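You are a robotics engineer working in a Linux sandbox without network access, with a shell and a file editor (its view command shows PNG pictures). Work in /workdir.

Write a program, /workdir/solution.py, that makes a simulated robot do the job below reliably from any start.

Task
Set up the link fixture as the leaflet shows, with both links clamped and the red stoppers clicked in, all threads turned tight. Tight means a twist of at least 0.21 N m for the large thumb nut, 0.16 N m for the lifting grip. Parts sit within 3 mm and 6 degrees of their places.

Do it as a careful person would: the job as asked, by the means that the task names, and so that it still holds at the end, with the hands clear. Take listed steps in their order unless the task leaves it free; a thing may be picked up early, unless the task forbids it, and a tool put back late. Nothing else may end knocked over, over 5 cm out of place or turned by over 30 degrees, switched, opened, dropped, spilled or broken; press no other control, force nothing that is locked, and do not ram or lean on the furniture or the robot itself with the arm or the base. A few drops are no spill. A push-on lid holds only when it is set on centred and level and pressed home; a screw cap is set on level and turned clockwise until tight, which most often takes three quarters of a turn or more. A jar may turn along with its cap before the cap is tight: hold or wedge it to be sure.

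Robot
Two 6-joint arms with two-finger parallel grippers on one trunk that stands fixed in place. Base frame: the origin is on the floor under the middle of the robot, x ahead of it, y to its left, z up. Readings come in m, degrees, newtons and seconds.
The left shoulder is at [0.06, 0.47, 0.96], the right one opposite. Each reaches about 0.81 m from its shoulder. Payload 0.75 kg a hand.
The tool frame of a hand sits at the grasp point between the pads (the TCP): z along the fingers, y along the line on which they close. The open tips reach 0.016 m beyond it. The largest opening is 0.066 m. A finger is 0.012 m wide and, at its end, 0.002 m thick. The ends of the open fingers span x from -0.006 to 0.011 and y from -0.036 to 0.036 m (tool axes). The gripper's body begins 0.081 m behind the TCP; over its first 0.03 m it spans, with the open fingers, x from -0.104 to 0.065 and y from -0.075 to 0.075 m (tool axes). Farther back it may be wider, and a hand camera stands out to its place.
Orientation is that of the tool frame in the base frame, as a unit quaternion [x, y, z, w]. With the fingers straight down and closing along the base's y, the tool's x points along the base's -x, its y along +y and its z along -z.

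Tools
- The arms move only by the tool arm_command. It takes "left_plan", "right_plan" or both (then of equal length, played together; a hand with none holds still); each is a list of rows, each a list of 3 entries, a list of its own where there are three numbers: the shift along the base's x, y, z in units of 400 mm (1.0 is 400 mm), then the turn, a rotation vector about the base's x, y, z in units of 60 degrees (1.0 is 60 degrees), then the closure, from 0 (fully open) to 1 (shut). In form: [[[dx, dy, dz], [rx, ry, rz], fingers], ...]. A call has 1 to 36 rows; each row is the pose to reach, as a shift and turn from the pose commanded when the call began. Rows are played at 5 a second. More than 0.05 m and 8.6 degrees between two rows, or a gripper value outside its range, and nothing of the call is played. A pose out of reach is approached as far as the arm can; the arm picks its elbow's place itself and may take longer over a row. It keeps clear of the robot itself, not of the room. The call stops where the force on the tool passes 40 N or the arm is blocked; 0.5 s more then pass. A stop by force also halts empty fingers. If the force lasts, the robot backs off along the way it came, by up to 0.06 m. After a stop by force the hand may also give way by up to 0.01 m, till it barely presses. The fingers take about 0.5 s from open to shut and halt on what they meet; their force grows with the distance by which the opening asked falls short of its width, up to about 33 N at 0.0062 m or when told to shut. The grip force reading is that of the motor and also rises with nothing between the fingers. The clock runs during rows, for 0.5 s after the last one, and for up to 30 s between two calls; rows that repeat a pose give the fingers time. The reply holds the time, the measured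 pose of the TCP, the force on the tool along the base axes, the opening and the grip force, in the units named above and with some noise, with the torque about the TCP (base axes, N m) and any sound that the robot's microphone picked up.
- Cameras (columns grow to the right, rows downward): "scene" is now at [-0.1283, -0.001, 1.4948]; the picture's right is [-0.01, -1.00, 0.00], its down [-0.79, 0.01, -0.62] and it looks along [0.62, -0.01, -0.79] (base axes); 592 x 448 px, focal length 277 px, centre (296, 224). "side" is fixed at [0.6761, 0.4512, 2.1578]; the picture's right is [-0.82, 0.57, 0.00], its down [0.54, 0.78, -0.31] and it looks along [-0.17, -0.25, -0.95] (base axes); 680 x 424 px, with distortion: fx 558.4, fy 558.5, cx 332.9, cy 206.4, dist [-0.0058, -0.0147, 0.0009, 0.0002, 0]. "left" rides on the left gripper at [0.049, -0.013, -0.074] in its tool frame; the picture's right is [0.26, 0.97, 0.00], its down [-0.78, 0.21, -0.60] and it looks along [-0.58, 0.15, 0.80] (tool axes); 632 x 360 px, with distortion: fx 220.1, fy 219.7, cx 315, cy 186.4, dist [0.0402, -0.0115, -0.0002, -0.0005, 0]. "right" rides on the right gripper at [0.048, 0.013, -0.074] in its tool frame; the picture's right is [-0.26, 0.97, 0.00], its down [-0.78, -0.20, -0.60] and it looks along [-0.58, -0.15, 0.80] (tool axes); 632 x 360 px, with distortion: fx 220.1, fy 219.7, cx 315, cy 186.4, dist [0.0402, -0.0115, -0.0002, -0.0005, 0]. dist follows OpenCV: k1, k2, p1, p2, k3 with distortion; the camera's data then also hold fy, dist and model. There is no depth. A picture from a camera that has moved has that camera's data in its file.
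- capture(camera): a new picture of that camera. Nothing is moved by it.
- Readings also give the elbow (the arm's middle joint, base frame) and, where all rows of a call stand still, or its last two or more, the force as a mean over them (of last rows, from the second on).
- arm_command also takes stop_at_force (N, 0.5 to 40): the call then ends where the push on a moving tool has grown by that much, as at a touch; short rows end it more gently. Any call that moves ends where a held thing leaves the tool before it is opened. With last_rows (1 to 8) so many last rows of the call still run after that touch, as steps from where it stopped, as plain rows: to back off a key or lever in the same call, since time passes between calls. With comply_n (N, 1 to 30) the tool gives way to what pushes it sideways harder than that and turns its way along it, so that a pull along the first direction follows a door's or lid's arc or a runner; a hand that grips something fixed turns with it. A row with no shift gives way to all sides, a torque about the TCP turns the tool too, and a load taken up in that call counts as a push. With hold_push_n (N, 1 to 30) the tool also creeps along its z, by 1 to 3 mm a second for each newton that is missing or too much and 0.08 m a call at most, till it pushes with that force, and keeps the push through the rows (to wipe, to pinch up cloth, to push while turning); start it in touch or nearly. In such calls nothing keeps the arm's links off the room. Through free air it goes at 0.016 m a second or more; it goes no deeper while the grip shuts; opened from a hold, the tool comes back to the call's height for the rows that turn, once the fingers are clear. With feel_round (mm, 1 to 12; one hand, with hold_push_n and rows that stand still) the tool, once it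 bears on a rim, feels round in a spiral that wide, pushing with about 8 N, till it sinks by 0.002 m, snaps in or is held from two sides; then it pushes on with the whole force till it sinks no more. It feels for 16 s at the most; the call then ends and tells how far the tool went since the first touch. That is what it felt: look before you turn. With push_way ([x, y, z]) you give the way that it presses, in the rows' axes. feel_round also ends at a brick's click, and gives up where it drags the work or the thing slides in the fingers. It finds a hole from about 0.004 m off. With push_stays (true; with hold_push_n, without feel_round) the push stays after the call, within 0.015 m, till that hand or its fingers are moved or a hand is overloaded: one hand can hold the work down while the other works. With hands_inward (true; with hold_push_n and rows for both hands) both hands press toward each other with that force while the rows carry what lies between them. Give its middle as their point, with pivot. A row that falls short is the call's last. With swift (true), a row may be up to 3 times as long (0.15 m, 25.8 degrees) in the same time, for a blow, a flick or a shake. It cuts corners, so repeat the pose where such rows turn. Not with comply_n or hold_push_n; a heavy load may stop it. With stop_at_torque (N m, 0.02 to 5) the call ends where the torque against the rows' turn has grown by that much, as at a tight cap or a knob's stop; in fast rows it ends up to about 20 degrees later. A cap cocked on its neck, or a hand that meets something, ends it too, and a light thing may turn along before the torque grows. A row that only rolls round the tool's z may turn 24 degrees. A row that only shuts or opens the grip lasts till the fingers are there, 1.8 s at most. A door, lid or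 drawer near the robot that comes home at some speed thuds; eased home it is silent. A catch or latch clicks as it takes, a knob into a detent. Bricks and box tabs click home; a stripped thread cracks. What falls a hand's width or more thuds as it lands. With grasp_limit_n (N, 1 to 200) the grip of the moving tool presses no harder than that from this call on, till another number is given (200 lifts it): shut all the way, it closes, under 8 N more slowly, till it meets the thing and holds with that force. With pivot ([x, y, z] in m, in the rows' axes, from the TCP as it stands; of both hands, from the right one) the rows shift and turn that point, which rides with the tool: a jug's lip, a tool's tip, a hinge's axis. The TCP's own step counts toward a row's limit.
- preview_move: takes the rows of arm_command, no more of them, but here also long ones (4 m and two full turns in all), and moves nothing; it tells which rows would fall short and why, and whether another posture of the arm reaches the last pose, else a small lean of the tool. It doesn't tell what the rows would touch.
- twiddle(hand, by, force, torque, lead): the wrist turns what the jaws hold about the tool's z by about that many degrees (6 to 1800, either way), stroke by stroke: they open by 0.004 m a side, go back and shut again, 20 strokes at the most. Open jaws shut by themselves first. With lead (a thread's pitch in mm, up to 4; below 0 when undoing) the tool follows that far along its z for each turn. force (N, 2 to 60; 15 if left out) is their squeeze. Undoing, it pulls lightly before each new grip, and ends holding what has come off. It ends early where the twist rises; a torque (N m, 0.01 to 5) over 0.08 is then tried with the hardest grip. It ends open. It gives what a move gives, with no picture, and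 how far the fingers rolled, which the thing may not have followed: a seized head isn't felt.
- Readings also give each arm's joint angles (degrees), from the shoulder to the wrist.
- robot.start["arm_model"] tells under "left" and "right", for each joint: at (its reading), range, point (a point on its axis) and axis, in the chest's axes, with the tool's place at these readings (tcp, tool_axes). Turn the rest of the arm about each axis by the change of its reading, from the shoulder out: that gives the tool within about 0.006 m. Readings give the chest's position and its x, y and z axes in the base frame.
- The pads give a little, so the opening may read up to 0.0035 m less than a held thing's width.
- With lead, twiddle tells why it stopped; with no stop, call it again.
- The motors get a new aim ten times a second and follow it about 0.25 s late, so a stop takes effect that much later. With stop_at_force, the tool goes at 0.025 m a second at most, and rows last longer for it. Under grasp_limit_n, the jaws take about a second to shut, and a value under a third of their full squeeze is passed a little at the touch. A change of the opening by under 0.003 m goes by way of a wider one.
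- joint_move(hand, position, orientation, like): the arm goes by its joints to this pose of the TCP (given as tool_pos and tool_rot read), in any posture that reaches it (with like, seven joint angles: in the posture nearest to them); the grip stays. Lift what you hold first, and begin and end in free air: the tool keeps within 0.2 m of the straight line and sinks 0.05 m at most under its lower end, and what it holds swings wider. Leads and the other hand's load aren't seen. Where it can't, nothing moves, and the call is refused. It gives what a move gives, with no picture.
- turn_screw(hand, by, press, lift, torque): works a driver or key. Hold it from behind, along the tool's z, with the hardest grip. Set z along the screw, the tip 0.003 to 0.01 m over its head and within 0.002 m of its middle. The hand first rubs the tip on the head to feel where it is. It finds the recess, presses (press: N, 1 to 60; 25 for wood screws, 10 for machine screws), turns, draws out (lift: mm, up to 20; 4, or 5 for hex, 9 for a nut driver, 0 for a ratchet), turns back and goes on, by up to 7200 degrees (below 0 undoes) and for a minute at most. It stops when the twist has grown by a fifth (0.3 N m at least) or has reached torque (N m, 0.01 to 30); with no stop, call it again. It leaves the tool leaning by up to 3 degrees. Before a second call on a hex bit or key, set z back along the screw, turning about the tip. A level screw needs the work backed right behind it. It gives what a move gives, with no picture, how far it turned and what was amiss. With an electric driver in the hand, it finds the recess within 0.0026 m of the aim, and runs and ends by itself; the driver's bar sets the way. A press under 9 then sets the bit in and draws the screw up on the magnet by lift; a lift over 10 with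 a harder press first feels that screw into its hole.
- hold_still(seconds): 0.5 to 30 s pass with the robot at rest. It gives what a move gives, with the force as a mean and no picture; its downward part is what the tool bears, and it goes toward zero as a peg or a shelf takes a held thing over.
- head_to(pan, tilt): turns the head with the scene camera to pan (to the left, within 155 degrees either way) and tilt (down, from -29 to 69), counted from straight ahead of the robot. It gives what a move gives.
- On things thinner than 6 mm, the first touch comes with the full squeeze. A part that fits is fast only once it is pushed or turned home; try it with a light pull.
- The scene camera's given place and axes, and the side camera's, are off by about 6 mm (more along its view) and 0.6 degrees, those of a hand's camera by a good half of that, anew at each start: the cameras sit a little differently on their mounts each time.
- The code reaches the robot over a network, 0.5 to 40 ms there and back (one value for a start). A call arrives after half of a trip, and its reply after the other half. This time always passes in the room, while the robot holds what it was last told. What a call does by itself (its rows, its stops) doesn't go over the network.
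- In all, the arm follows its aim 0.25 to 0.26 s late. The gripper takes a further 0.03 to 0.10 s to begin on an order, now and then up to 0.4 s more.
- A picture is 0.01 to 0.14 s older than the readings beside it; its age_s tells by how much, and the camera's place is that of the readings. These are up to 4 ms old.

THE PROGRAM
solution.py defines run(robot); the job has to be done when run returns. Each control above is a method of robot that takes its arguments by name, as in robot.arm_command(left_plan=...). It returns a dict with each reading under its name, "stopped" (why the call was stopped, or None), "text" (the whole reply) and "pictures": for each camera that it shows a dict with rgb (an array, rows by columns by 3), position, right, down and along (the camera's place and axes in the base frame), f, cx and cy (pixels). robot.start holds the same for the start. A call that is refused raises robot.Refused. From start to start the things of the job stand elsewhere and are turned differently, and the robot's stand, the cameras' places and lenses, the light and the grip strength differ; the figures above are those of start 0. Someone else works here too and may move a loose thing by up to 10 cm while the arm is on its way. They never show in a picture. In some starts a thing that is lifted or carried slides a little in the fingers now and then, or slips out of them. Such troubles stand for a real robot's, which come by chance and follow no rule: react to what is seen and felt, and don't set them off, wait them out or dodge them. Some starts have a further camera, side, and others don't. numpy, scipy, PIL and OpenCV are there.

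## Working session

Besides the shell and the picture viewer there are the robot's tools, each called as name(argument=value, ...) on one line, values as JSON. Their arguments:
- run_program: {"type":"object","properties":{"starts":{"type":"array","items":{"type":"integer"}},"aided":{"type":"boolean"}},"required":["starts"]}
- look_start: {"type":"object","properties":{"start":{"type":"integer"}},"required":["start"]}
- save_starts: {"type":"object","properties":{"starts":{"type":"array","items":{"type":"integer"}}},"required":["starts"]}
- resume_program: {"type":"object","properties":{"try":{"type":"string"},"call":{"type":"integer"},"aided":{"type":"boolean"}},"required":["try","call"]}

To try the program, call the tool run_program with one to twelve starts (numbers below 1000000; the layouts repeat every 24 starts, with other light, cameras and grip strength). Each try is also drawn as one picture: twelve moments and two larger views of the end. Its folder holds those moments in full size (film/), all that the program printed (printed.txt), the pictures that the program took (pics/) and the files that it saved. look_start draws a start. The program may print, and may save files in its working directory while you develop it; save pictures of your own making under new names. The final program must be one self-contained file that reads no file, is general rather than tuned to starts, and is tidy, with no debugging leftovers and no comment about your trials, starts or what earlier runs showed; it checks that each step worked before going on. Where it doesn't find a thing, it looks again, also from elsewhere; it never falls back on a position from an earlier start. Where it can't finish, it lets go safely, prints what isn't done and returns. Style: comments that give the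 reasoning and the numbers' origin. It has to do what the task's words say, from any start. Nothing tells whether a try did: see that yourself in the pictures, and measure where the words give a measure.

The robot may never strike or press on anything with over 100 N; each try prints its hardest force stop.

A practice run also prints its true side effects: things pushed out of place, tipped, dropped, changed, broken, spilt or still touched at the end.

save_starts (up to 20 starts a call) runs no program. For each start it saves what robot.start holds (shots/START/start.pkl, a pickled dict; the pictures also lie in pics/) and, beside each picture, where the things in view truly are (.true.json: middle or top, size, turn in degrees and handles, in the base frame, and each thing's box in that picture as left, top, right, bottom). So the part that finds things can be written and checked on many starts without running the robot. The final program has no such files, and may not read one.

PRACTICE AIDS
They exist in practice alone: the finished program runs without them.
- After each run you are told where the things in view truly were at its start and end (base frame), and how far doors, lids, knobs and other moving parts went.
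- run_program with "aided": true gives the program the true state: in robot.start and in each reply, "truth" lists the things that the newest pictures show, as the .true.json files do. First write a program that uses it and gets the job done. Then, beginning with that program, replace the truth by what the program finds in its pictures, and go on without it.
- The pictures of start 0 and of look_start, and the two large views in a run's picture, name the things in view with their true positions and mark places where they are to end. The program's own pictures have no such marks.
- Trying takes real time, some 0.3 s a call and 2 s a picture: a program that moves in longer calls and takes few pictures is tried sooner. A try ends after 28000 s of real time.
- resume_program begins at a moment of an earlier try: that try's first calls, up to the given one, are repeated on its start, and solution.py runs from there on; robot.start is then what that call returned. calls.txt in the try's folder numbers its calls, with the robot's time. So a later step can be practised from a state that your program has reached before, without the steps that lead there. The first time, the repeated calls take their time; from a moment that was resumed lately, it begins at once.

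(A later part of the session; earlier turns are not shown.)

```bash
cd /workdir; cat src/a_math.py src/c_parts.py src/e_kin.py src/f_arm.py
```

```text
"""Set up the link fixture as its leaflet shows.

The leaflet's order is: four locating pins, two heel posts, the setting block and the datum
ball pin, two red stoppers (clicked in), two links, two straps, two washers, two thumb nuts
and two lifting grips (both kinds turned tight).

The arms' readings are off by millimetres and degrees, far more than a pin's play in its
hole. So each arm first calibrates itself with its hand camera against the plate, and the
same pictures chart the table. Then, for each seat:
  - a grasp is planned from the chart, with a change of hands or a tow where reach needs it;
  - the part is looked at again just before the fingers close, since it may have been moved;
  - over the seat, one picture gives both the held part and the plate, so errors cancel;
  - the part is lowered, and its depth tells whether it went in;
  - a last look, a snap or the twist tells whether the step is done.
A step that goes wrong ends with a look round, and is planned anew from what that shows.
"""

from itertools import product, takewhile

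import cv2
import numpy as np
from scipy.optimize import least_squares
from scipy.spatial import ConvexHull
from scipy.spatial.transform import Rotation

# ----------------------------------------------------------------------------
# Geometry. Lengths are in mm and angles in degrees; a pose is a 4 x 4 matrix.
# ----------------------------------------------------------------------------

UP = np.array([0.0, 0.0, 1.0])


def shift(x=0.0, y=0.0, z=0.0):
    pose = np.eye(4)
    pose[:3, 3] = x, y, z
    return pose


def turn(x=0.0, y=0.0, z=0.0):
    """The pose that turns by this rotation vector."""
    pose = np.eye(4)
    pose[:3, :3] = cv2.Rodrigues(np.radians([x, y, z]))[0]
    return pose


def inverse(pose):
    back = np.eye(4)
    back[:3, :3] = pose[:3, :3].T
    back[:3, 3] = -pose[:3, 3] @ pose[:3, :3]
    return back


def apply(pose, points):
    return np.asarray(points, float) @ pose[:3, :3].T + pose[:3, 3]


def rotation_vector(pose):
    return Rotation.from_matrix(pose[:3, :3]).as_rotvec(degrees=True)


def motion(step):
    """The pose for six numbers: a shift, then a rotation vector."""
    return shift(*step[:3]) @ turn(*step[3:])


def step_of(pose):
    return np.r_[pose[:3, 3], rotation_vector(pose)]


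def about(point, pose):
    """The same motion, but with its turn about this point."""
    return shift(*point) @ pose @ shift(*-np.asarray(point, float))


def unit(vectors):
    vectors = np.asarray(vectors, float)
    return vectors / (np.linalg.norm(vectors, axis=-1, keepdims=True) + 1e-12)


def bearing(vector):
    return np.degrees(np.arctan2(vector[1], vector[0]))


angle_between = lambda a, b: np.degrees(np.arccos(np.clip(unit(a) @ unit(b), -1, 1)))  #DBG
def wrap(angle, period=360.0):
    return (angle + period / 2) % period - period / 2


def raised(pose, height):
    return shift(z=height) @ pose


def upright(pose):
    return pose[2, 2] > 0.95


def lying(pose):
    return abs(pose[2, 2]) < 0.5


def line(start, end, stride):
    """The poses after start on a straight way to end; 6 mm of stride allow one degree."""
    move, rotation = (end - start)[:3, 3], rotation_vector(inverse(start) @ end)
    count = int(max(np.linalg.norm(move), 6 * np.linalg.norm(rotation)) / stride) + 1
    return [shift(*move * share) @ start @ turn(*rotation * share)
            for share in np.arange(1, count + 1) / count]


# ----------------------------------------------------------------------------
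# The fixture and its parts. Sizes were measured by fitting these shapes to
# close-up pictures; a part's frame lies under its middle when it stands upright.
# ----------------------------------------------------------------------------

TABLE = 740.0
PLATE_SIZE = (160.0, 296.0, 20.0)
PLATE_TOP = TABLE + 23  # it stands on low feet
PIN_HOLES = [(-43, -25), (-43, 25), (-43, -79), (-43, 79)]
POST_HOLES = [(38, -52), (38, 52)]
STOPPER_HOLES = [(-58, -127), (-58, 127)]
BALL_HOLE = (58, -122)
TALL_STUDS = [(0, -52), (0, 52)]
SHORT_STUDS = [(0, -127), (0, 127)]
DOWELS = [(58, 107), (58, 129)]


def drum(radius, bottom, top):
    return lathe((radius, bottom), (radius, top))


PLATE = Shape(
    [box(*PLATE_SIZE[:2], -PLATE_SIZE[2], 0)]
    + [lathe((3.6, -1), (3.6, 57.5), (2.4, 60), x=x, y=y) for x, y in TALL_STUDS]
    + [lathe((4, -1), (4, 9), (2.8, 11.4), x=x, y=y) for x, y in SHORT_STUDS]
    + [lathe((3.1, -1), (3.1, 6.5), (1.9, 10.3), x=x, y=y) for x, y in DOWELS],
    [ring(5, 0, x, y, 24) for x, y in [*PIN_HOLES, *POST_HOLES, *STOPPER_HOLES, BALL_HOLE]]
    + [np.array([(-77.5, -60, 0.2), (-72.4, -60, 0.2), (-72.4, 60, 0.2), (-77.5, 60, 0.2)])],
    spacing=2.5)

SHANK = lathe((4, 0), (4.9, 1.8), (4.9, 15))
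BALL = lathe(*[(8.1 * np.cos(angle), 42.9 + 8.1 * np.sin(angle))
               for angle in np.radians(np.arange(-78.75, 90, 11.25))])
WEDGE = [(x, y, z) for y in (-12, 12)
         for x, z in ((49.8, 0), (49.8, 12), (-34, 12), (-52.3, 4.5), (-52.3, 0))]

COLOURS = GREEN, PALE, DARK, YELLOW, RED, BLUE = range(6)  # brass counts as yellow


class Kind:
    """A sort of thing.

    fold: how many turns about its z leave it the same, 0 for any.
    rests: the turns (about x, y) from upright in which it can lie still.
    grips: where the pads may hold it, as poses whose y is the line on which they close.
    """

    def __init__(self, name, count, shape, colour, fold, rests=(), grips=(), pad=PAD):
        self.name, self.count, self.shape, self.fold = name, count, shape, fold
        self.colour, self.grips, self.pad = colour, grips, pad
        self.rests = []
        for tilt in [(0, 0), *rests]:
            x, y, _ = apply(turn(*tilt), shape.middle)
            self.rests.append(shift(-x, -y, -apply(turn(*tilt), shape.corners)[:, 2].min())
                              @ turn(*tilt))

    def yaws(self, rest, stride):
        """The headings, a stride apart, in which it looks different when it rests like this."""
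        if not self.fold and abs(rest[2, 2]) > 0.95:
            return [0]
        return np.arange(0, 360 / max(self.fold, 1), stride)


def endwise(middle):
    """The grip on both ends of a round part that lies across the arm."""
    return shift(z=middle) @ turn(x=90)


def askew(middle):
    """The two grips of last resort on a round part that lies neither along the arm nor across."""
    return [shift(z=middle) @ turn(x=angle) for angle in (-25, 25)]


def flatwise(middle):
    """The two grips on both faces of a flat part that stands on its edge."""
    return [endwise(middle) @ turn(z=way) for way in (0, 180)]


# A first grip lies some 9 mm over the face that the part is set down on, so the tips stay
# clear. A higher one, with the very tips, is for parts that stand close behind the plate.
PIN = Kind("locating pin", 4,
           Shape([SHANK, drum(9, 14.2, 25.5), lathe((4, 25), (4, 33.6), (2.6, 37))]),
           PALE, 0, [(0, 90)],
           [shift(z=22.5), shift(z=26), shift(z=16.5), endwise(18.5), *askew(20)])
POST = Kind("heel post", 2,
            Shape([SHANK, drum(10, 14, 41.6), lathe((4, 41), (4, 48), (2.7, 51))]),
            YELLOW, 0, [(0, 90)],
            [shift(z=24), shift(z=28), shift(z=36), endwise(25.5), *askew(28)])
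BALL_PIN = Kind("datum ball pin", 1,
                Shape([SHANK, drum(9, 14.3, 26.2), drum(2.8, 25, 40), BALL]),
                PALE, 0, [(0, 92)], [shift(z=22.8), shift(z=26.5), endwise(25.5)])
STOPPER = Kind("red stopper", 2,
               Shape([lathe((3.4, 0), (4.9, 1.8), (4.9, 8)),
                      lathe((7.7, 7), (8.9, 8.3), (8.9, 17.1), (7.7, 18.6))]),
               RED, 0, [(0, 90), (0, 180)],
               [shift(z=13), shift(z=10.5), shift(z=20), endwise(9.3)])
BLOCK = Kind("setting block", 1,
             Shape([box(40, 25, 0, 25)], [ring(3.4, 25, x) for x in (-11, 11)]),
             YELLOW, 2, [(90, 0), (0, 90)], [shift(z=12), shift(z=12) @ turn(z=90)])
LINK = Kind("link", 2,
            Shape([box(80, 36.4, 0, 16)], [ring(4.6, 16, x) for x in (-27, 27)]),
            PALE, 2, [(90, 0)], [shift(x, 0, 10) for x in (0, -12, 12, -24, 24)] + flatwise(8))
STRAP = Kind("strap", 2, Shape([WEDGE], [ring(4.5, 12, x) for x in (0, 38)]),
             DARK, 1, [(0, 180), (90, 0), (-90, 0)],
             [shift(x, 0, z) @ turn(z=way) for x, z in ((0, 9), (-16, 9), (16, 9), (0, 3))
              for way in (0, 180)] + flatwise(6))
ON_END = [about((x, 0, 0), turn(y=90 * np.sign(x))) for x in (49.8, -52.3)]  # the strap, upended
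# The washer is so low that only a corner of each fingertip can hold it.
WASHER = Kind("washer", 2, Shape([drum(11.5, 0, 5)], [ring(4.3, 5)]),
              PALE, 0, [], [shift(z=-1.5), shift(z=3.4)], pad=(6.0, 0.0, 14.0))
NUT = Kind("thumb nut", 2, Shape([drum(15, 5, 16), drum(9, 0, 6)], [ring(4.3, 16)]),
           YELLOW, 0, [(0, 90), (0, 180)], [shift(z=11.5), shift(z=8), endwise(8)])
GRIP = Kind("lifting grip", 2,
            Shape([lathe((15, 35.2), (15, 46.5), (12.2, 50)), drum(10, 1, 36),
                   drum(10.8, 0, 11.3)]),
            DARK, 0, [(0, 83), (0, 180)], [shift(z=41), endwise(25)])
PARTS = [PIN, POST, BALL_PIN, STOPPER, BLOCK, LINK, STRAP, WASHER, NUT, GRIP]
HEAVY = (BLOCK, LINK, STRAP, GRIP)  # 0.1 to 0.25 kg, by their size and metal
TOW_HOLES = {LINK: (-27, 27), STRAP: (0, 38), NUT: (0,)}
OBLONG = (BLOCK, LINK, STRAP)
STUBBY = (STOPPER, NUT)  # from afar their outline doesn't tell which way they lie

# These stay where they are. The washers wait on the two pegs of the stand.
FIXTURE = Kind("plate", 1, PLATE, BLUE, 1)
RACK = Kind("rack", 1, Shape([box(144, 144, 0, 18)], spacing=2.5), PALE, 4)
STAND = Kind("washer stand", 1, Shape([box(94, 40, 0, 8)], spacing=2.5), PALE, 2)
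STAND_PEGS = [shift(x, 0, 16) for x in (-28, 28)]
FULL_STAND = Kind("washer stand with its washers", 1, Shape(
    STAND.shape.pieces + [apply(peg, WASHER.shape.corners) for peg in STAND_PEGS], spacing=2.5),
    PALE, 2)


class Thing:
    def __init__(self, kind, pose):
        self.kind, self.shape, self.pose = kind, kind.shape, pose
        self.seat = None

    @property
    def middle(self):
        return apply(self.pose, self.shape.middle)

    @property
    def top(self):
        return apply(self.pose, self.shape.corners)[:, 2].max()

    @property
    def bottom(self):
        return apply(self.pose, self.shape.corners)[:, 2].min()

    @property
    def upset(self):
        """Whether it is a long flat part on its edge or its back: no one grasp can right that."""
        return self.kind in (LINK, STRAP) and not upright(self.rest)

    @property
    def rest(self):
        """The nearest of the ways in which it can lie still."""
        return max(self.kind.rests, key=lambda rest: rest[2, :3] @ self.pose[2, :3])

    def distance(self, points):
        """The least distance of these points from the thing; negative if one is inside."""
        local = apply(inverse(self.pose), points)
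        near = np.all((local > self.shape.corners.min(0) - 40)
                      & (local < self.shape.corners.max(0) + 40), axis=1)
        return self.shape.distance(local[near]).min(initial=40.0)

    def gaps(self, places, z):
        """How far each of these (x, y) places lies outside the thing, at the height z."""
        points = np.insert(places, 2, z, axis=-1).reshape(-1, 3)
        return self.shape.distance(apply(inverse(self.pose), points)).reshape(places.shape[:-1])


class Seat:
    """A part's place on the plate.

    entry: how far over it the part meets its hole or peg. let_go: how far over it the fingers
    open, because a thread begins there or because their tips would touch down.
    """

    def __init__(self, kind, place, height, entry, let_go=0.0, yaw=0):
        self.kind, self.entry, self.let_go = kind, entry, let_go
        # A chamfer lets a part sink by 1.8 mm, the stopper's catch by 3 to 4 mm.
        self.bite = 2.4 if kind is STOPPER else 3.0
        self.pose = shift(*place, height) @ turn(z=yaw)
        self.name = f"{kind.name} at x {place[0]}, y {place[1]} mm on the plate"

    def holds(self, thing, plate):
        """Whether this thing sits here, at least as deep as it goes by its own weight."""
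        pose = inverse(plate @ self.pose) @ thing.pose
        turned = thing.kind.fold and abs(wrap(bearing(pose[:3, 0]), 360 / thing.kind.fold)) > 6
        highest = {STOPPER: 6, NUT: 9, GRIP: 7}.get(self.kind, 2.2)  # over a catch or thread
        return (thing.kind is self.kind and upright(pose) and not turned
                and np.linalg.norm(pose[:2, 3]) < 3 and pose[2, 3] < highest)


# The leaflet's steps 2 to 10, in its order.
SEATS = [
    *(Seat(PIN, hole, -14, 14) for hole in PIN_HOLES),
    *(Seat(POST, hole, -14, 14) for hole in POST_HOLES),
    Seat(BLOCK, (58, 118), 0, 10.3, yaw=90),
    Seat(BALL_PIN, BALL_HOLE, -14, 14),
    *(Seat(STOPPER, hole, -7, 7, 3) for hole in STOPPER_HOLES),
    *(Seat(LINK, (-43, y), 12, 11, yaw=90) for _, y in TALL_STUDS),
    *(Seat(STRAP, stud, 28, 32) for stud in TALL_STUDS),
    *(Seat(WASHER, stud, 40, 20, 10) for stud in TALL_STUDS),
    *(Seat(NUT, stud, 45, 15, 5) for stud in TALL_STUDS),
    *(Seat(GRIP, stud, 0, 11.4, 4.5) for stud in SHORT_STUDS),
]


# ----------------------------------------------------------------------------
# Kinematics of one arm, from its shoulder. All of it works on stacks of poses.
# The lengths are those of robot.start["arm_model"].
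# ----------------------------------------------------------------------------

UPPER_ARM = np.hypot(300.0, 59.55)
ELBOW_KINK = np.degrees(np.arctan2(59.55, 300.0))
FOREARM = 300.0
HAND = 199.8


def hinge(axis, angles):
    """The poses that turn by these angles about the x (0), y (1) or z (2) axis."""
    angles = np.radians(angles)
    poses = np.tile(np.eye(4), (*np.shape(angles), 1, 1))
    i, j = (axis + 1) % 3, (axis + 2) % 3
    poses[..., i, i] = poses[..., j, j] = np.cos(angles)
    poses[..., j, i], poses[..., i, j] = np.sin(angles), -np.sin(angles)
    return poses


def link_frames(joints):
    """The frames after each of the six joints, then the tool's."""
    q = np.moveaxis(np.asarray(joints, float), -1, 0)
    waist = hinge(2, q[0])
    upper = waist @ hinge(1, q[1] + ELBOW_KINK)
    elbow = upper @ shift(z=UPPER_ARM) @ hinge(1, q[2] - ELBOW_KINK)
    forearm = elbow @ shift(z=FOREARM) @ hinge(2, q[3])
    wrist = forearm @ hinge(1, q[4])
    flange = wrist @ hinge(2, q[5])
    return waist, upper, elbow, forearm, wrist, flange, flange @ shift(z=HAND)


def pose_of(joints):
    return link_frames(joints)[-1]


def joints_for(poses):
    """The elbow-up joint angles; a pose out of reach gives a straight elbow."""
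    x, y, z = np.moveaxis(poses[..., :3, 3] - HAND * poses[..., :3, 2], -1, 0)
    bend = np.arccos(np.clip((x * x + y * y + z * z - UPPER_ARM ** 2 - FOREARM ** 2)
                             / (2 * UPPER_ARM * FOREARM), -1, 1))
    slope = (np.arctan2(np.hypot(x, y), z)
             - np.arctan2(FOREARM * np.sin(bend), UPPER_ARM + FOREARM * np.cos(bend)))
    waist, slope, bend = np.degrees([np.arctan2(y, x), slope, bend])
    rest = hinge(1, -slope - bend) @ hinge(2, -waist) @ poses
    wrist = np.degrees([np.arctan2(rest[..., 1, 2], rest[..., 0, 2]),
                        np.arccos(np.clip(rest[..., 2, 2], -1, 1)),
                        np.arctan2(rest[..., 2, 1], -rest[..., 2, 0])])
    return np.stack([waist, slope - ELBOW_KINK, bend + ELBOW_KINK, *wrist], -1)


def torques_for(joints, wrench):
    """The joint torques (N m) that make this force (N) and torque (N m) at the TCP."""
    *frames, tool = link_frames(joints)
    return np.stack([np.sum(frame[..., :3, axis] * (
        np.cross(tool[..., :3, 3] - frame[..., :3, 3], wrench[:3]) / 1000 + wrench[3:]), -1)
        for frame, axis in zip(frames, (2, 1, 1, 2, 1, 2))], -1)


# ----------------------------------------------------------------------------
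# One arm: its reading errors, its friction, its camera and its moves.
# ----------------------------------------------------------------------------

REACH = 597.0  # shoulder to wrist; 9 mm short of a straight elbow, where control is lost
SHOULDER_END = 69.95  # its range ends at 70 degrees
HOVER = 35.0  # how much of the way to and from a grasp is all but plumb
CRUISE = PLATE_TOP + 78  # the lowest point of hand and load in transit: 18 mm over the studs


class Trouble(Exception):
    """A step didn't work out."""


def read_pose(reading, side):
    pose = shift(*np.array(reading[side + "_tool_pos"]) * 1000)
    pose[:3, :3] = Rotation.from_quat(reading[side + "_tool_rot"]).as_matrix()
    return pose


def sag(joints):
    """How far each joint rests from its command: after the shoulder sank, and after it rose.

    Measured over the workspace; it grows with the levers of upper arm, forearm and hand.
    """
    frames = link_frames(joints)
    upper, fore, hand = (frames[k][:3, 2] @ frames[0][:3, 0] for k in (1, 2, 6))
    return np.array([[0, 0.87 * upper - 0.27, 0, 0, 0.25, 0],
                     [0, 1.37 * upper + 1.73 * fore + 0.35 * hand, 0.5 * fore, 0, -0.2, 0]])


class Arm:
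    """Poses given to and taken from an arm are true ones, as far as it is calibrated."""

    # How large the unknown errors may be: six joint zeros, the flex of shoulder and elbow,
    # the shoulder's pose and the fingers' pose on the wrist.
    ERROR_SIZES = np.array([1, 0.7, 0.7, 3, 3, 3, 0.5, 0.5,
                            8, 8, 5, 0.2, 0.2, 0.5, 1, 1, 1.5, 0.4, 0.4, 0.4])
    GIVE = np.array([0.35, 0.19, 0.18, 1.2, 0.35, 1.2])  # degrees per N m, from pressing a table

    def __init__(self, robot, side):
        self.robot, self.side = robot, side
        self.outward = 1 if side == "left" else -1
        self.base = shift(60, 470 * self.outward, 960)
        self.errors = np.zeros(len(self.ERROR_SIZES))
        self.sightings = []
        self.load = np.zeros((0, 3))  # the corners of what it holds, in the tool frame
        self.fences = []  # the things too tall to pass over, each with the way away from it
        self.shunned = []  # the poses in which the present step has gone wrong
        self.closure = 0.0
        self.command = self.aim = self.trim = None
        self.heard = ""
        self.take(robot.start)
        camera = View(robot.start["pictures"][side]).pose
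        self.mount = self.read_mount = inverse(read_pose(robot.start, side)) @ camera

    def take(self, reading):
        self.joints = joints_for(inverse(self.base) @ read_pose(reading, self.side))
        self.gap = reading[self.side + "_finger_gap"] * 1000
        self.force = np.array(reading[self.side + "_force"])  #DBG
        self.twist = reading[self.side + "_torque"][2]  # against a clockwise turn
        self.heard += str(reading.get("heard") or "")

    @property
    def pose(self):
        return self.true_pose(self.joints)

    @staticmethod
    def bend(joints, errors):
        flex = np.zeros(np.shape(joints))
        flex[..., 1] = errors[6] * np.sin(np.radians(joints[..., 1] + ELBOW_KINK))
        flex[..., 2] = errors[7] * np.sin(np.radians(joints[..., [1, 2, 4]].sum(-1)))
        return errors[:6] + flex

    def true_pose(self, joints, errors=None):
        errors = self.errors if errors is None else errors
        return (self.base @ motion(errors[8:14]) @ pose_of(joints + self.bend(joints, errors))
                @ motion(errors[14:]))

    def joints_to(self, poses):
        bent = joints_for(inverse(self.base @ motion(self.errors[8:14])) @ poses
                          @ inverse(motion(self.errors[14:])))
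        return bent - self.bend(bent - self.errors[:6], self.errors)

    def calibrate(self):
        """Fit the errors to the sightings: read joints, each with the pose seen from the plate."""
        joints, seen = (np.array(column) for column in zip(*self.sightings))

        def misfit(errors):
            poses = self.true_pose(joints, errors)
            turns = Rotation.from_matrix(seen[:, :3, :3] @ poses[:, :3, :3].transpose(0, 2, 1))
            # A plate fit is good to about 0.4 mm and 0.1 degrees; a wrong one counts less.
            misses = np.c_[(seen - poses)[:, :3, 3] / 0.4, turns.as_rotvec(degrees=True) / 0.1]
            damping = (1 + np.mean(misses ** 2, axis=1, keepdims=True) / 4) ** 0.35
            return np.r_[(misses / damping).ravel(), errors / self.ERROR_SIZES]

        self.errors = least_squares(misfit, self.errors, x_scale=self.ERROR_SIZES, max_nfev=30).x

    def view_of(self, picture):
        view = View(picture)
        view.arm, view.fingers = self, finger_bulk(self.gap)
        view.joints = joints_for(inverse(self.base) @ view.pose @ inverse(self.read_mount))
        self.aim_view(view)
        return view

    def aim_view(self, view):
        view.tool = self.true_pose(view.joints)
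        view.pose = view.tool @ self.mount
        view.blockers = [(view.fingers, view.tool)]

    def look(self):
        return self.view_of(self.robot.capture(camera=self.side)["pictures"][self.side])

    def find_mount(self, views):
        """The camera sits some millimetres off its given place: the open fingers tell where."""
        for view in views:
            view.pose, view.blockers = self.read_mount, []
        fits = [Fit(finger_outline(self.gap), views, np.eye(4), shift(*self.read_mount[:3, 3]),
                    (4, 4, 4, 0.3, 0.1, 0.3), start=shift(*start),
                    reaches=(12, 8, 6, 4, 3, 2, 1, 1))
                for start in ((0, 0, -4), (0, 3, 0), (0, -3, 0), (0, 0, 5))]
        self.mount = inverse(max(fits, key=lambda fit: fit.seen).pose) @ self.read_mount
        for view in views:
            self.aim_view(view)

    def sync(self):
        """Rows count from a commanded pose that no reading tells; a joint move sets it anew."""
        self.command = self.joints - sag(self.joints).mean(0)
        pose = self.base @ pose_of(self.command)
        self.take(self.robot.joint_move(
            hand=self.side, position=list(pose[:3, 3] / 1000),
            orientation=list(Rotation.from_matrix(pose[:3, :3]).as_quat())))

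    def play(self, commands, gap=None, swift=False, **options):
        """Set the fingers' gap, then send these joint commands as rows, in one call or more."""
        if gap is not None and 1 - gap / WIDEST != self.closure:
            self.closure, commands = 1 - gap / WIDEST, [self.command, *commands]
        longest = np.array([48, 8.3]) * (3 if swift else 1)
        while commands:
            origin, steps = pose_of(self.command), [np.zeros((2, 3))]
            while commands and len(steps) < 32 and np.linalg.norm(steps[-1][1]) < 150:
                self.command, *commands = commands
                self.command[1] = min(self.command[1], SHOULDER_END)
                pose = pose_of(self.command)
                step = np.array([(pose - origin)[:3, 3], rotation_vector(pose @ inverse(origin))])
                count = int(np.max(np.linalg.norm(step - steps[-1], axis=1) / longest)) + 1
                steps.extend(np.linspace(steps[-1], step, count + 1)[1:])
            rows = [[list(move / 400), list(rotation / 60), self.closure]
                    for move, rotation in steps[1:]]
            reply = self.robot.arm_command(**{self.side + "_plan": rows}, swift=swift, **options)
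            self.take(reply)
            if reply["stopped"]:
                self.command = self.joints
                raise Trouble(reply["stopped"])
            if "out of reach" in reply["text"]:
                self.sync()
                raise Trouble("a pose was out of reach")

    def follow(self, poses, push=0.0, sinking=False, **options):
        """Move through these poses to about 2 mm; push (N) bears down by the joints' give."""
        before, commands = self.joints, []
        sunk, risen = sag(before)
        lifted = (before - self.command - sunk)[1] / max((risen - sunk)[1], 0.5)
        for joints in self.joints_to(np.array(poses)):
            # The shoulder's friction takes about 0.3 degrees of travel to change sides.
            lifted = np.clip(lifted - (joints - before)[1] / 0.3, 0, not sinking)
            commands.append(joints - (1 - lifted, lifted) @ sag(joints)
                            + self.GIVE * torques_for(joints, np.array([0, 0, -push, 0, 0, 0])))
            before = joints
        self.aim, self.trim = poses[-1], np.zeros(3)
        self.play(commands + commands[-1:], **options)

    def move(self, goal, gap=None):
        self.follow(line(self.pose, goal, 8), gap=gap)

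    def over(self, pose, height):
        """The pose at this height on the way down to a pose.

        The way slants a little toward the shoulder: then the elbow only ever folds, and
        its friction, worth 3 mm, always lies on the same side.
        """
        slant = 0.1 + (self.base[2, 3] - apply(pose, (0, 0, -HAND))[2]) / REACH
        return raised(self.drawn_in(pose, -max(slant, 0) * min(height, HOVER)), height)

    def descend(self, goal, stride=4.0, free=True):
        """Go on down. If the arm hangs free, what lasts of its last miss is taken off the aim."""
        waist = hinge(2, self.joints[0])[:3, :3]
        if free:
            self.trim -= (0.5, 1, 0.4) * np.clip((self.pose - self.aim)[:3, 3] @ waist, -4, 4)
        trim, trimmed = self.trim, shift(*waist @ self.trim)
        self.follow(line(trimmed @ self.aim, trimmed @ goal, stride), sinking=True)
        self.aim, self.trim = goal, trim
        say("miss", (self.pose - goal)[:3, 3] @ waist, trim, self.force[2])  #DBG

    def wiggle(self):
        """Lean on the command to all sides, inward first: the soft joints make that 1 to 3 N."""
        centre, waist = pose_of(self.command), hinge(2, self.command[0])
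        leans = [(-2, 0), (-3, 0), (-3, 0), (-2, 3), (-2, 3), (-2, -3), (-2, -3),
                 (1.5, 0), (1.5, 0), (0, 0)]
        self.play([joints_for(shift(*apply(waist, (*lean, 0))) @ centre) for lean in leans])

    def come_again(self, pose, height):
        """Rise straight up, and come down anew to this height over a pose."""
        way = self.way_down(pose, height)
        self.follow(line(self.pose, raised(self.pose, (way[0] - self.pose)[2, 3]), 8) + way)

    def relax(self):
        """Take the push off the command, so that the arm stays put when the fingers open."""
        self.play([self.joints - (0.75, 0.25) @ sag(self.joints)])

    def drawn_in(self, pose, by):
        return shift(*by * unit((self.base - pose)[:2, 3])) @ pose

    def reach_to(self, poses):
        bend = np.radians(self.joints_to(poses)[..., 2] - ELBOW_KINK)
        return np.sqrt(UPPER_ARM ** 2 + FOREARM ** 2 + 2 * UPPER_ARM * FOREARM * np.cos(bend))

    def aloft(self, pose):
        """The pose lifted over all on the table, off the fences, in reach and with a bent wrist."""
        points = np.vstack([hand_points(WIDEST), self.load])
        for _ in range(50):
            pose = raised(pose, max(0, CRUISE - apply(pose, points)[:, 2].min()))
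            waist, _, _, forearm, wrist, _ = self.joints_to(pose)
            ways = [away for fence, away in self.fences if fence.distance(apply(pose, points)) < 12]
            if ways:
                pose = shift(*4 * unit(ways[0])) @ pose
            elif self.reach_to(pose) > REACH:
                pose = self.drawn_in(pose, 4)
            elif wrist < 12 or abs(forearm) > 120:
                pose = about(apply(pose, (0, 0, -HAND)), turn(*3 * turn(z=waist)[:3, 1])) @ pose
            else:
                break
        return pose

    def way_down(self, pose, height):
        top = self.over(pose, max(HOVER, height + 18))
        return [top, *line(top, self.over(pose, height), 8)]

    def travel(self, *ending, gap=None):
        """Up, across by the joints, which keeps them in their ranges, and down to these poses."""
        start, end = self.aloft(self.pose), self.aloft(ending[0])
        first, last = self.joints_to(np.array([start, end]))
        count = int(np.max(np.abs(last - first) / (4, 4, 7, 7, 7, 7))) + 1
        across = [self.aloft(pose) for pose in self.true_pose(np.linspace(first, last, count + 1))]
        way = line(self.pose, start, 25) + across + line(end, ending[0], 20) + list(ending)
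        self.follow([pose for pose, after in zip(way, way[1:]) if not np.allclose(pose, after)]
                    + way[-1:], gap=gap)

    def set_gap(self, gap):
        self.play([self.command], gap)
```

```bash
cd /workdir; cat src/i_plan.py
```

```text
# ----------------------------------------------------------------------------
# Planning. The plate is too far for upright fingers, so the hand leans about
# the line on which it closes. Where no one grasp suits both ends of a part's
# way, the part is set down in between: to change hands, heading or its upper side.
# ----------------------------------------------------------------------------

OPEN_BY = (14.0, 9.0, 6.0)  # how much wider than the part the fingers open, as room allows
GRASP_COST = 2.5  # each further grasp is a risk of its own; an easy pose costs under 1
LEANS = np.r_[-50:-40:2.5, -40:40:5, 40:51:2.5]  # at the edge of the reach few leans will do


def twins(kind, pose):
    """The turns about its own axis that leave a thing looking the same and its grips level."""
    stride = 360 / kind.fold if kind.fold else 10 if abs(pose[2, 2]) > 0.95 else 180
    return hinge(2, np.arange(0, 360, stride))


class Grasp:
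    """An arm's hold on a kind of part; tool is the tool's pose in the part's frame."""

    def __init__(self, arm, kind, grip, lean):
        self.arm, self.lean = arm, lean
        self.tool = grip @ turn(y=180 - lean) @ shift(*-np.array(kind.pad))
        self.width = np.ptp(apply(inverse(grip), kind.shape.corners)[:, 1])


def strain(arm, tools, kind=None):
    """The cost of these tool poses: endless outside the joints' ranges, least when easy."""
    waist, shoulder, elbow, forearm, wrist, roll = np.moveaxis(arm.joints_to(tools), -1, 0)
    reach = np.maximum(arm.reach_to(tools), arm.reach_to(raised(tools, HOVER)))
    lean = np.degrees(np.arctan2(-tools[..., 2, 0], -tools[..., 2, 2]))
    cant = np.abs(tools[..., 2, 1])  # one finger over the other, for a part that lies aslant
    # The shoulder sags 0.8 degrees beyond its range. A straight wrist is singular.
    # Beyond 50 degrees of lean the body hangs under the fingers.
    possible = ((reach < REACH - 2) & (np.abs(waist) < 100) & (shoulder < 70.8) & (elbow < 135)
                & (np.abs(forearm) < 100) & (wrist > 15) & (wrist < 120) & (np.abs(roll) < 165)
                & (np.abs(lean) < 52) & (cant < 0.4)
                & (tools[..., 2, :] @ (*FINGER_TIP[0], 1) > TABLE - 0.5))
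    # At full stretch the shoulder can barely lift a heavy part.
    stretch = (reach - 550) / 12 if kind in HEAVY else (reach - 565) / 40
    cost = (((lean - 15) / 30) ** 2 + (roll / 130) ** 2 + np.maximum(stretch, 0) ** 2 + 8 * cant
            + np.maximum((shoulder - 66) / 3, 0) ** 2 + np.maximum((21 - wrist) / 5, 0) ** 2)
    for pose in arm.shunned:
        # The trace of a turn by less than 12 degrees is over 2.956.
        cost += 3 * ((np.linalg.norm((tools - pose)[..., :3, 3], axis=-1) < 60)
                     & (np.sum(tools[..., :3, :3] * pose[:3, :3], axis=(-1, -2)) > 2.956))
    return np.where(possible, cost, np.inf)


def clearance(tool, gap, obstacles):
    """The room that the hand has at this pose and on its way down to it.

    Faces that lie just under the fingertips don't count: the height is held by touch.
    """
    points = apply(tool, hand_points(gap))
    low, high = points.min(0), points.max(0)
    obstacles = [thing for thing in obstacles if np.linalg.norm(
        thing.middle - np.clip(thing.middle, low, high + 70 * UP)) < thing.shape.radius + 10]
    if min([low[2] - TABLE, *(thing.distance(points) for thing in obstacles)]) < -0.5:
        return -1.0
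    points[:, 2] = np.maximum(points[:, 2], apply(tool, FINGER_TIP)[:, 2].min() + 8)
    swept = np.vstack([points + height * UP for height in (0, 12, 30, 70)])
    return min([apply(tool, BODY)[:, 2].min() - TABLE,
                *(thing.distance(swept) for thing in obstacles)])


def crowding(room):
    """The cost of so little room. A finger may graze something only where nothing else will do."""
    return np.inf if room < 0 else max(0.0, 7 - room) ** 2 / 12 + 8 * (room < 1.5)


class Handling:
    """A grasp on a part that lies in the given pose."""

    def __init__(self, pose, grasp):
        self.pose, self.grasp = pose, grasp


def cheapest_chain(stations, grasps, costs):
    """The cheapest row of pick, put, pick, put ... from station 0 to 1, and its cost.

    The three arrays describe one handling per entry. A put shares its grasp with the pick
    before it, and a pick its station with the put before it.
    """
    links = [grasps, stations] * 3 + [grasps]
    totals = [np.where(stations == 0, costs, np.inf)]
    for link in links:
        least = np.full(link.max() + 1, np.inf)
        np.minimum.at(least, link, totals[-1])
        totals.append(least[link] + costs + GRASP_COST * (link is grasps))
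    ends = np.where(stations == 1, totals[1::2], np.inf)
    regrasps, last = np.unravel_index(ends.argmin(), ends.shape)
    chain = [last]
    for step in range(2 * regrasps, -1, -1):
        linked = links[step] == links[step][chain[0]]
        chain.insert(0, np.where(linked, totals[step], np.inf).argmin())
    return ends.min(), chain


def resting_poses(kind, rests, spots):
    return [shift(*spot, TABLE) @ turn(z=yaw) @ rest
            for rest in rests for yaw in kind.yaws(rest, 20) for spot in spots]


def plan_way(arms, thing, goals, spots, obstacles):
    """The cost and the handlings that bring a thing to one of these poses, by these spots."""
    kind = thing.kind
    rests = kind.rests[:1] if upright(thing.pose) else kind.rests
    stations = [[thing.pose], goals, *([pose] for pose in resting_poses(kind, rests, spots))]
    variants = [np.concatenate([pose @ twins(kind, pose) for pose in poses]) for poses in stations]
    poses = np.concatenate(variants)
    station_of = np.repeat(range(len(stations)), [len(variant) for variant in variants])
    leans = LEANS if upright(thing.pose) else range(-180, 180, 5)
    grasps, table = [], []
    for arm, grip in product(arms, kind.grips):
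        grasps += [Grasp(arm, kind, grip, lean) for lean in leans]
        tools = np.array([grasp.tool for grasp in grasps[-len(leans):]])
        off_best = np.abs(grip - kind.grips[0])[:3, 3] @ (0.02, 0, 0.2)  # the first grip is best
        off_best += 20 * abs(grip[2, 1] * grip[2, 2])  # and one that is askew is worst
        table.append(strain(arm, poses[:, None] @ tools, kind) + off_best)
    table = np.hstack(table)
    rows, columns = np.nonzero(np.isfinite(table))
    costs, checked = table[rows, columns], {}
    # Room is slow to reckon, so only the handlings of the best chain so far are checked.
    while len(costs):
        cost, chain = cheapest_chain(station_of[rows], columns, costs)
        if cost == np.inf:
            break
        if all(k in checked for k in chain):
            return cost, [checked[k] for k in chain]
        for k in set(chain) - set(checked):
            pose, grasp = poses[rows[k]], grasps[columns[k]]
            costs[k] += crowding(clearance(pose @ grasp.tool, grasp.width + OPEN_BY[-1], obstacles))
            checked[k] = Handling(pose, grasp)
            checked[k].cost = costs[k]  #DBG
    return np.inf, None


def pick_cost(arms, thing, obstacles):
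    """The cost of the easiest grasp on a thing where it lies."""
    return (plan_way(arms, thing, [thing.pose], [], obstacles)[0] - GRASP_COST) / 2


def towed(thing, hole, heading, obstacles, on_table):
    """The poses, 10 mm apart, of a thing that is towed by a hole, as far as its way is free."""
    pose, step = thing.pose, apply(turn(z=heading), (10, 0, 0))

    def room():
        points = apply(raised(pose, 4), thing.shape.points[::4])  # off what it slides on
        return min(other.distance(points) for other in obstacles)

    least = min(room() - 0.3, 8)
    for _ in range(15):
        point = apply(pose, hole)
        lever = point - apply(pose, thing.shape.middle)
        # It trails like a sledge whose friction acts at 0.9 of its radius.
        spin = np.cross(lever, step)[2] / (lever[:2] @ lever[:2] + (0.9 * thing.shape.radius) ** 2)
        pose = shift(*step) @ about(point, turn(z=np.degrees(spin))) @ pose
        if room() < least or not on_table(apply(pose, thing.shape.middle)[:2], 50):
            return
        yield pose


def plan_tow(arms, thing, obstacles, on_table):
    """A pick and a put by which shut fingertips in a hole tow a part to an easier place."""
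    if thing.kind not in TOW_HOLES or abs(thing.pose[2, 2]) < 0.9:
        return None
    choices = []
    for x, arm in product(TOW_HOLES[thing.kind], arms):
        hole = x, 0, thing.shape.corners[:, 2].max() * (thing.pose[2, 2] > 0)
        point = apply(thing.pose, hole)
        tools = np.array([shift(*point) @ turn(z=bearing(point - arm.base[:3, 3]) + yaw)
                          @ turn(y=180 - lean) @ shift(*-np.array(FINGER_TIP[0]))
                          for yaw, lean in product(range(-40, 41, 10), range(20, 51, 5))])
        tools = tools[[np.isfinite(cost) and clearance(tool, 0, obstacles) > 4
                       for tool, cost in zip(tools, strain(arm, tools))]]
        for heading in range(0, 360, 20) if len(tools) else ():
            for pose in list(towed(thing, hole, heading, obstacles, on_table))[2::3]:
                move, there = apply(pose, hole) - point, Thing(thing.kind, pose)
                costs = (strain(arm, tools) + strain(arm, shift(*move) @ tools)) / 2
                # Where one tow doesn't make it easy to take, nearer is better.
                costs += (min(pick_cost(arms, there, obstacles), 20) + np.linalg.norm(move) / 200
                          + np.linalg.norm((there.middle - arm.base[:3, 3])[:2]) / 50)
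                choices += [(cost, arm, tool, move, pose)
                            for cost, tool in zip(costs, tools) if np.isfinite(cost)]
    for _, arm, tool, move, pose in sorted(choices, key=lambda choice: choice[0]):
        if all(clearance(on, 0, obstacles) > 4 for on in line(tool, shift(*move) @ tool, 15)):
            grasp = Grasp(arm, thing.kind, np.eye(4), 0)
            grasp.tool, grasp.width = inverse(thing.pose) @ tool, 0
            return [Handling(thing.pose, grasp), Handling(pose, grasp)]
    return None
```

```bash
cd /workdir; cat src/j_bench.py
```

```text
# ----------------------------------------------------------------------------
# The bench: what is where, and the looks that keep this up to date.
# ----------------------------------------------------------------------------

# Where each hand looks from, as (heading, radius, height, lean, yaw) from the left shoulder;
# mirrored for the right. Together they show each place on the table from three sides or more.
SURVEY = [(2, 360, -10, -10, 0), (-28, 370, -10, -5, 0), (-56, 420, -10, 0, 0),
          (-58, 540, -10, 5, 20), (-42, 560, -10, 10, 0), (-22, 530, -10, 5, 0),
          (0, 510, -10, 0, 0), (2, 470, -10, 0, -70), (-14, 540, -10, 0, -105),
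          (-38, 540, -20, 0, -105), (-60, 560, -10, 10, 70), (-25, 450, -10, 5, 75)]
PARKED = (0, 320, 30, 0, 0)
TABLE_BOUNDS = (220, -620), (880, 760)  # what the hands can reach and see of it
NEARBY = 150.0  # a moved part is within 100 mm of where it was


def post(arm, heading, radius, height, lean, yaw):
    return (arm.base @ turn(z=heading * arm.outward) @ shift(radius, 0, height)
            @ turn(z=yaw * arm.outward) @ turn(y=180 - lean))


def largest_patch(mask):
    count, labels = cv2.connectedComponents(np.uint8(mask))
    return labels == 1 + np.argmax(np.bincount(labels.ravel(), minlength=max(count, 2))[1:])


def square(side):
    return np.ones((round(side / CELL) // 2 * 2 + 1,) * 2)


class Bench:
    def __init__(self, robot):
        self.robot = robot
        self.arms = [Arm(robot, side) for side in ("left", "right")]
        self.things, self.refuted = [], []
        self.plate, self.plate_lost = None, False
        self.table_edge = None
        self.working = None  # the arm that is out over the table
        self.hold = None

    @property
    def loose(self):
        return [thing for thing in self.things if thing.kind in PARTS and not thing.seat]

    @property
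    def missing(self):
        kinds = [thing.kind for thing in self.things]
        return [kind for kind in PARTS for _ in range(kind.count - kinds.count(kind))]

    def part_in(self, seat):
        return next((thing for thing in self.things if thing.seat is seat), None)

    def others(self, thing):
        return [other for other in self.things if other is not thing]

    def blockers(self, thing):
        return [(other.shape, other.pose) for other in self.others(thing)]

    def engage(self, arm):
        """Only one arm is out over the table at a time; the other waits before its shoulder."""
        if self.working not in (None, arm):
            self.working.travel(post(self.working, *PARKED))
        self.working = arm

    def look_from(self, arm, poses):
        self.engage(arm)
        views = []
        for pose in poses:
            arm.travel(arm.aloft(pose), gap=WIDEST)
            views.append(arm.look())
        return views

    def find_plate(self):
        self.engage(None)
        for pan, tilt in ((0, 50), (15, 42), (-15, 42)):
            self.robot.head_to(pan=pan, tilt=tilt)
            pose = spot_plate(View(self.robot.capture(camera="scene")["pictures"]["scene"]))
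            if pose is not None:
                return pose
        raise Trouble("the fixture plate wasn't seen")

    def survey(self):
        """Calibrate both arms on the plate, and find all that is on the table."""
        for arm in self.arms:
            arm.sync()
            arm.travel(post(arm, *PARKED), gap=WIDEST)
        self.plate = Thing(FIXTURE, self.find_plate())
        views = []
        for arm in self.arms:
            # Low, leaning looks at the plate add the postures in which the work is done.
            over = raised(self.plate.pose @ shift(-40, 70 * arm.outward), 95)
            heading = bearing((over - arm.base)[:2, 3])
            close = [over @ turn(z=heading + yaw) @ turn(y=180 - lean)
                     for yaw, lean in ((35, 30), (0, 12), (-35, 30))]
            own = self.look_from(arm, [post(arm, *place) for place in SURVEY] + close)
            arm.find_mount(own[:3])
            arm.table_tones = table_tones(own[:len(SURVEY)])
            if calibrate_on_plate(arm, own, self.plate.pose) < 3:
                raise Trouble(f"the {arm.side} hand's camera didn't make out the plate")
            views += own
        self.inspect_strangers(self.chart(views))

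    def chart(self, views):
        """Make out the table, the leaflet and all loose things from the survey's views."""
        votes = Votes(views, *TABLE_BOUNDS, TABLE)
        green = votes.shares[0, ..., GREEN] > 0.5
        self.table_edge = cv2.convexHull(np.float32(votes.places[largest_patch(green)]))
        on_table = self.on_table(votes.places, 10)
        behind = votes.places[..., 0] > self.plate.middle[0] + PLATE_SIZE[0] / 2 + 35
        bulky = cv2.morphologyEx(np.uint8(on_table & behind & ~green), cv2.MORPH_OPEN, square(40))
        self.things = [self.plate]
        if bulky.any():
            # The leaflet is 250 mm high and leans back by more than 50 mm.
            foot = cv2.boxPoints(cv2.minAreaRect(np.float32(votes.places[largest_patch(bulky)])))
            self.fence("leaflet", (-1, 0), [(x + lean, y, TABLE + z) for x, y in foot
                                            for lean, z in ((0, 0), (50, 260))])
        # A wall may stand a hand's breadth beside the table.
        self.fence("wall", (0, -1),
                   box(1200, 200, 0, 1500) + (600, self.table_edge[..., 1].max() + 120, 0))
        wanted = [kind for kind in PARTS for _ in range(kind.count) if kind is not WASHER]
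        for thing in find_things(views, [(votes, on_table & (bulky == 0), GREEN)],
                                 [RACK, FULL_STAND, *wanted], self.things, enough=0.75):
            if thing.kind is FULL_STAND:
                self.things += [Thing(WASHER, thing.pose @ peg) for peg in STAND_PEGS]
                thing = Thing(STAND, thing.pose)
            self.things.append(thing)
        return votes

    def look_round(self, place):
        """Close views of a place from three sides."""
        arm = min(self.arms, key=lambda arm: np.linalg.norm(place - arm.base[:2, 3]))
        poses = []
        for yaw in bearing(place - arm.base[:2, 3]) + np.array([-55, 0, 55]):
            choices = np.array([shift(*place, TABLE) @ turn(z=yaw) @ turn(y=-lean - 15)
                                @ shift(z=135) @ turn(y=195) for lean in (15, 0, 30, -15)])
            poses.append(choices[np.argmax(np.isfinite(strain(arm, choices)))])
        return self.look_from(arm, poses)

    def hiding_places(self):
        """Parts as they would be in or over the empty seats, or on the stand."""
        return [Thing(seat.kind, raised(self.plate.pose @ seat.pose, height))
                for seat in SEATS if not self.part_in(seat)
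                for height in np.arange(0, seat.entry + 2, 3)] + [
                Thing(WASHER, thing.pose @ peg)
                for thing in self.things if thing.kind is STAND for peg in STAND_PEGS]

    def inspect(self, place, doubtful=()):
        """Bring the chart up to date round a place: things may have been moved or toppled."""
        views = self.look_round(place)

        def near(things):
            return [thing for thing in things if np.linalg.norm(thing.middle[:2] - place) < NEARBY]

        self.things = [thing for thing in self.things if thing not in doubtful]
        for thing in near(self.loose):
            showing = best_views(views, thing, self.blockers(thing))
            if len(showing) > 1 and fit_resting(thing, showing, self.blockers(thing)).match < 0.25:
                say("gone", thing.kind.name, thing.middle)  #DBG
                self.things.remove(thing)
        table = Votes(views, place - NEARBY, place + NEARBY, TABLE)
        floors = [(table, self.on_table(table.places, 6), GREEN)]
        if WASHER in self.missing:  # its stand may have been moved with it
            others = [thing for thing in self.things if thing.kind is not STAND]
            for stand in find_things(views, floors, [STAND], others):
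                say("NOTE stand", stand.middle, stand.merit)  #DBG
                self.things = others + [stand]
        for thing in self.things:
            if thing.kind in (FIXTURE, RACK, STAND) or (thing.seat and thing.kind in OBLONG):
                top = apply(thing.pose, thing.shape.pieces[0])[:, 2].max()
                floors.append((Votes(views, place - NEARBY, place + NEARBY, top),
                               thing.gaps(table.places, top - 1) < 0, thing.kind.colour))
        guesses = [Thing(thing.kind, thing.pose) for thing in doubtful] + self.hiding_places()
        for kind in OBLONG:
            if kind in self.missing:
                guesses += find_perched(kind, views, *floors[0][:2], self.things)
        say("inspect", place, [kind.name for kind in self.missing]); before = len(self.things)  #DBG
        self.things += find_things(views, floors, self.missing, self.things, near(guesses),
                                   self.refuted)
        for thing in self.things[before:]: snap("found", views[-1], [(thing, thing.pose)], thing.kind.name, thing.middle, angle_between(thing.pose[:3, 2], UP), bearing(thing.pose[:3, 0]), thing.merit)  #DBG
        for thing, seat in product(self.loose, SEATS):
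            if seat.holds(thing, self.plate.pose):
                thing.seat = seat

    def inspect_strangers(self, votes):
        """While a part is missing, look closely at the patches that no known thing explains."""
        strange = votes.shares[1][..., [GREEN, BLUE]].sum(-1) < 0.5
        for thing in self.things:
            for height in (2, 10, 20, 40):
                strange &= thing.gaps(votes.places, TABLE + height) > 8
        strange &= self.on_table(votes.places, 4)
        for _ in range(6):
            if self.missing and strange.any():
                patch = largest_patch(strange)
                self.inspect(np.median(votes.places[patch], axis=0))
                strange &= ~patch

    def search(self):
        """Look for the missing parts all over the table, then on the plate and the rack."""
        views = [view for arm in self.arms
                 for view in self.look_from(arm, [post(arm, *place) for place in SURVEY])]
        self.inspect_strangers(Votes(views, *TABLE_BOUNDS, TABLE))
        for thing in self.things[:]:
            if self.missing and thing.kind in (FIXTURE, RACK):
                self.inspect(thing.middle[:2])

    def confirm(self, thing, views):
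        """Update a resting thing's pose from new views, the last of which must show it there."""
        blockers = self.blockers(thing)
        fit = fit_nearby(thing, views, blockers)
        last = fit_resting(Thing(thing.kind, fit.pose), views[-1:], blockers)
        snap("refit", views[-1], [(thing, fit.pose)], fit.match, last.match, (fit.pose - thing.pose)[:3, 3])  #DBG
        if min(fit.match, last.match) < 0.27:
            self.refuted.append(Thing(thing.kind, thing.pose))
            raise Trouble(f"the {thing.kind.name} isn't where it should be")
        thing.pose = fit.pose

    def plate_in(self, view):
        """The plate's pose as this view shows it: what is left of the arm's errors cancels."""
        frame, blockers = shift(*view.tool[:3, 3]), self.blockers(self.plate)
        fit = Fit(PLATE, [view], self.plate.pose, frame, (1, 1, 0.7, 0.15, 0.15, 0.2), blockers)
        if fit.match < 0.7 or np.linalg.norm(fit.step[:2]) > 1.5:
            # The plate is loose: some 10 N from the side move it. But its long edges match
            # anywhere along themselves, so a farther move needs a clearly better match.
            moved = [Fit(PLATE, [view], self.plate.pose, frame, (8, 8, 0.7, 0.15, 0.15, 3),
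                         blockers, shift(*offset) @ self.plate.pose, (8, 6, 4, 3, 2, 1.4, 1, 0.8))
                     for offset in product((0, -7, 7), repeat=2)]
            fit = max(fit, *moved, key=lambda fit: fit.match - 0.012 * np.linalg.norm(fit.step[:2]))
            if fit.match > 0.4 and np.linalg.norm(fit.step[:2]) > 1.5:
                say("NOTE plate", fit.match, fit.step[[0, 1, 5]])  #DBG
                self.move_plate(shift(*fit.pose[:2, 3], PLATE_TOP)
                                @ turn(z=bearing(fit.pose[:3, 0])))
        snap("plate", view, [(self.plate, fit.pose)] + ([(self.hold.thing, self.hold.thing.pose)] if self.hold else []), fit.match, fit.step[:3])  #DBG
        self.plate_lost = fit.match < 0.3
        if self.plate_lost:
            raise Trouble("the plate isn't where it should be")
        return fit.pose

    def move_plate(self, pose):
        change = pose @ inverse(self.plate.pose)
        for thing in self.things:
            if thing.seat or thing is self.plate:
                thing.pose = change @ thing.pose

    def fence(self, name, away, corners):
        self.things.append(Thing(Kind(name, 1, Shape([corners], spacing=100), PALE, 1), np.eye(4)))
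        for arm in self.arms:
            arm.fences.append((self.things[-1], away))

    def on_table(self, places, margin):
        sides = ConvexHull(self.table_edge[:, 0]).equations
        return np.max(places @ sides[:, :2].T + sides[:, 2], axis=-1) < -margin

    def free_spots(self, thing, count=6, apart=80):
        """Some roomy places on the table where a part can wait, those between the arms first."""
        places = np.mgrid[300:680:10.0, -480:560:10.0].reshape(2, -1).T
        places = places[self.on_table(places, thing.shape.radius + 20)]
        room = np.min([other.gaps(places, z)
                       for other in self.others(thing) for z in (TABLE + 6, TABLE + 18)], axis=0)
        farthest = np.max([np.linalg.norm(places - arm.base[:2, 3], axis=1) for arm in self.arms],
                          axis=0)
        room -= thing.shape.radius
        liking = np.where(room > 8, np.minimum(room, 45) - 0.15 * farthest, -np.inf)
        spots = []
        while len(spots) < count and liking.max(initial=-np.inf) > -np.inf:
            spots.append(places[liking.argmax()])
            liking[np.linalg.norm(places - spots[-1], axis=1) < apart] = -np.inf
        return spots

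    def plan(self, thing, goal, obstacles, tows=3):
        """The cost and the handlings of a part's way to the goal; a hard way is sought longer."""
        hardship = pick_cost(self.arms, thing, obstacles)
        tow = (tows and hardship > (3 if thing.kind in HEAVY else 20)
               and plan_tow(self.arms, thing, obstacles, self.on_table))
        if tow:
            cost, chain = self.plan(Thing(thing.kind, tow[1].pose), goal, obstacles, tows - 1)
            if chain:
                return cost + 2 * GRASP_COST, tow + chain
        if hardship == np.inf:
            return np.inf, None
        goals, spots = [goal], self.free_spots(thing)
        if thing.upset:  # it first goes to a free spot, where it is tipped over
            goals = resting_poses(thing.kind, [thing.rest] if lying(thing.pose) else ON_END, spots)
        cost, chain = plan_way(self.arms, thing, goals, spots, obstacles)
        if cost < 9:
            return cost, chain
        return plan_way(self.arms, thing, goals, spots + self.free_spots(thing, 24, 35), obstacles)

    def moves_aside(self, thing):
        """The places to which a part can be moved, each with the first grasp of its way."""
        for spot in self.free_spots(thing, 12):
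            goals = resting_poses(thing.kind, [thing.rest], [spot])
            _, chain = plan_way(self.arms, thing, goals, [], self.others(thing))
            if chain:
                yield Thing(thing.kind, chain[-1].pose), (thing, *chain[:2], False)

    def first_step(self, parts, goal):
        """The next part to take so that one of these gets to the goal, or None.

        With it come its pick, its put, and whether that is the goal.
        """
        _, chain, part = min(((*self.plan(part, goal, self.others(part)), part) for part in parts),
                             key=lambda plan: plan[0])
        say("==", part.kind.name, _, [(h.grasp.arm.side, float(h.grasp.lean) if h.grasp.width else "tow") for h in (chain or [])[::2]], part.middle)  #DBG
        if chain:
            return part, *chain[:2], len(chain) == 2 and not part.upset
        # Another loose part may stand in the way; then that is moved first.
        nearest = sorted(self.loose, key=lambda other: np.linalg.norm(other.middle - part.middle))
        for other in nearest[1:6]:
            rest = [thing for thing in self.others(part) if thing is not other]
            for moved, step in self.moves_aside(other) if self.plan(part, goal, rest)[1] else ():
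                if self.plan(part, goal, [*rest, moved])[1]:
                    say("NOTE aside", other.kind.name, other.middle, moved.middle)  #DBG
                    return step
        return None

    def hemmed_in(self, seat):
        """The parts behind a seat that would be hard to take once it is filled."""
        mounted = Thing(seat.kind, self.plate.pose @ seat.pose)
        for part in self.loose:
            x, y, _ = apply(inverse(self.plate.pose), part.middle)
            if x > 0 and abs(y) < PLATE_SIZE[1] / 2 + 20:
                now, later = (pick_cost(self.arms, part, self.others(part) + more)
                              for more in ([], [mounted]))
                if later > min(now + 1.5, 20):
                    yield part

    def next_grasp(self, seat):
        """The part to take next for a seat, its pick and its put, and whether that is the seat."""
        for part in self.loose:  # a fit may have sunk it into the table, out of the fingers' reach
            part.pose = raised(part.pose, max(0, TABLE - part.bottom))
        for part in self.hemmed_in(seat):
            for spot in self.free_spots(part, 1):
                step = self.first_step([part], shift(*spot, TABLE) @ part.kind.rests[0])
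                say("NOTE early", bool(step))  #DBG
                if step:
                    return *step[:3], False
        parts = [part for part in self.loose if part.kind is seat.kind]
        # One that has fallen on the plate goes first, since it may lie in the way.
        parts = [part for part in parts if self.plate.gaps(part.middle[:2], PLATE_TOP) < 1] or parts
        step = parts and self.first_step(parts, raised(self.plate.pose @ seat.pose, seat.let_go))
        if not step:
            raise Trouble(f"no {seat.kind.name} was {'within reach' if parts else 'found'}")
        return step
```

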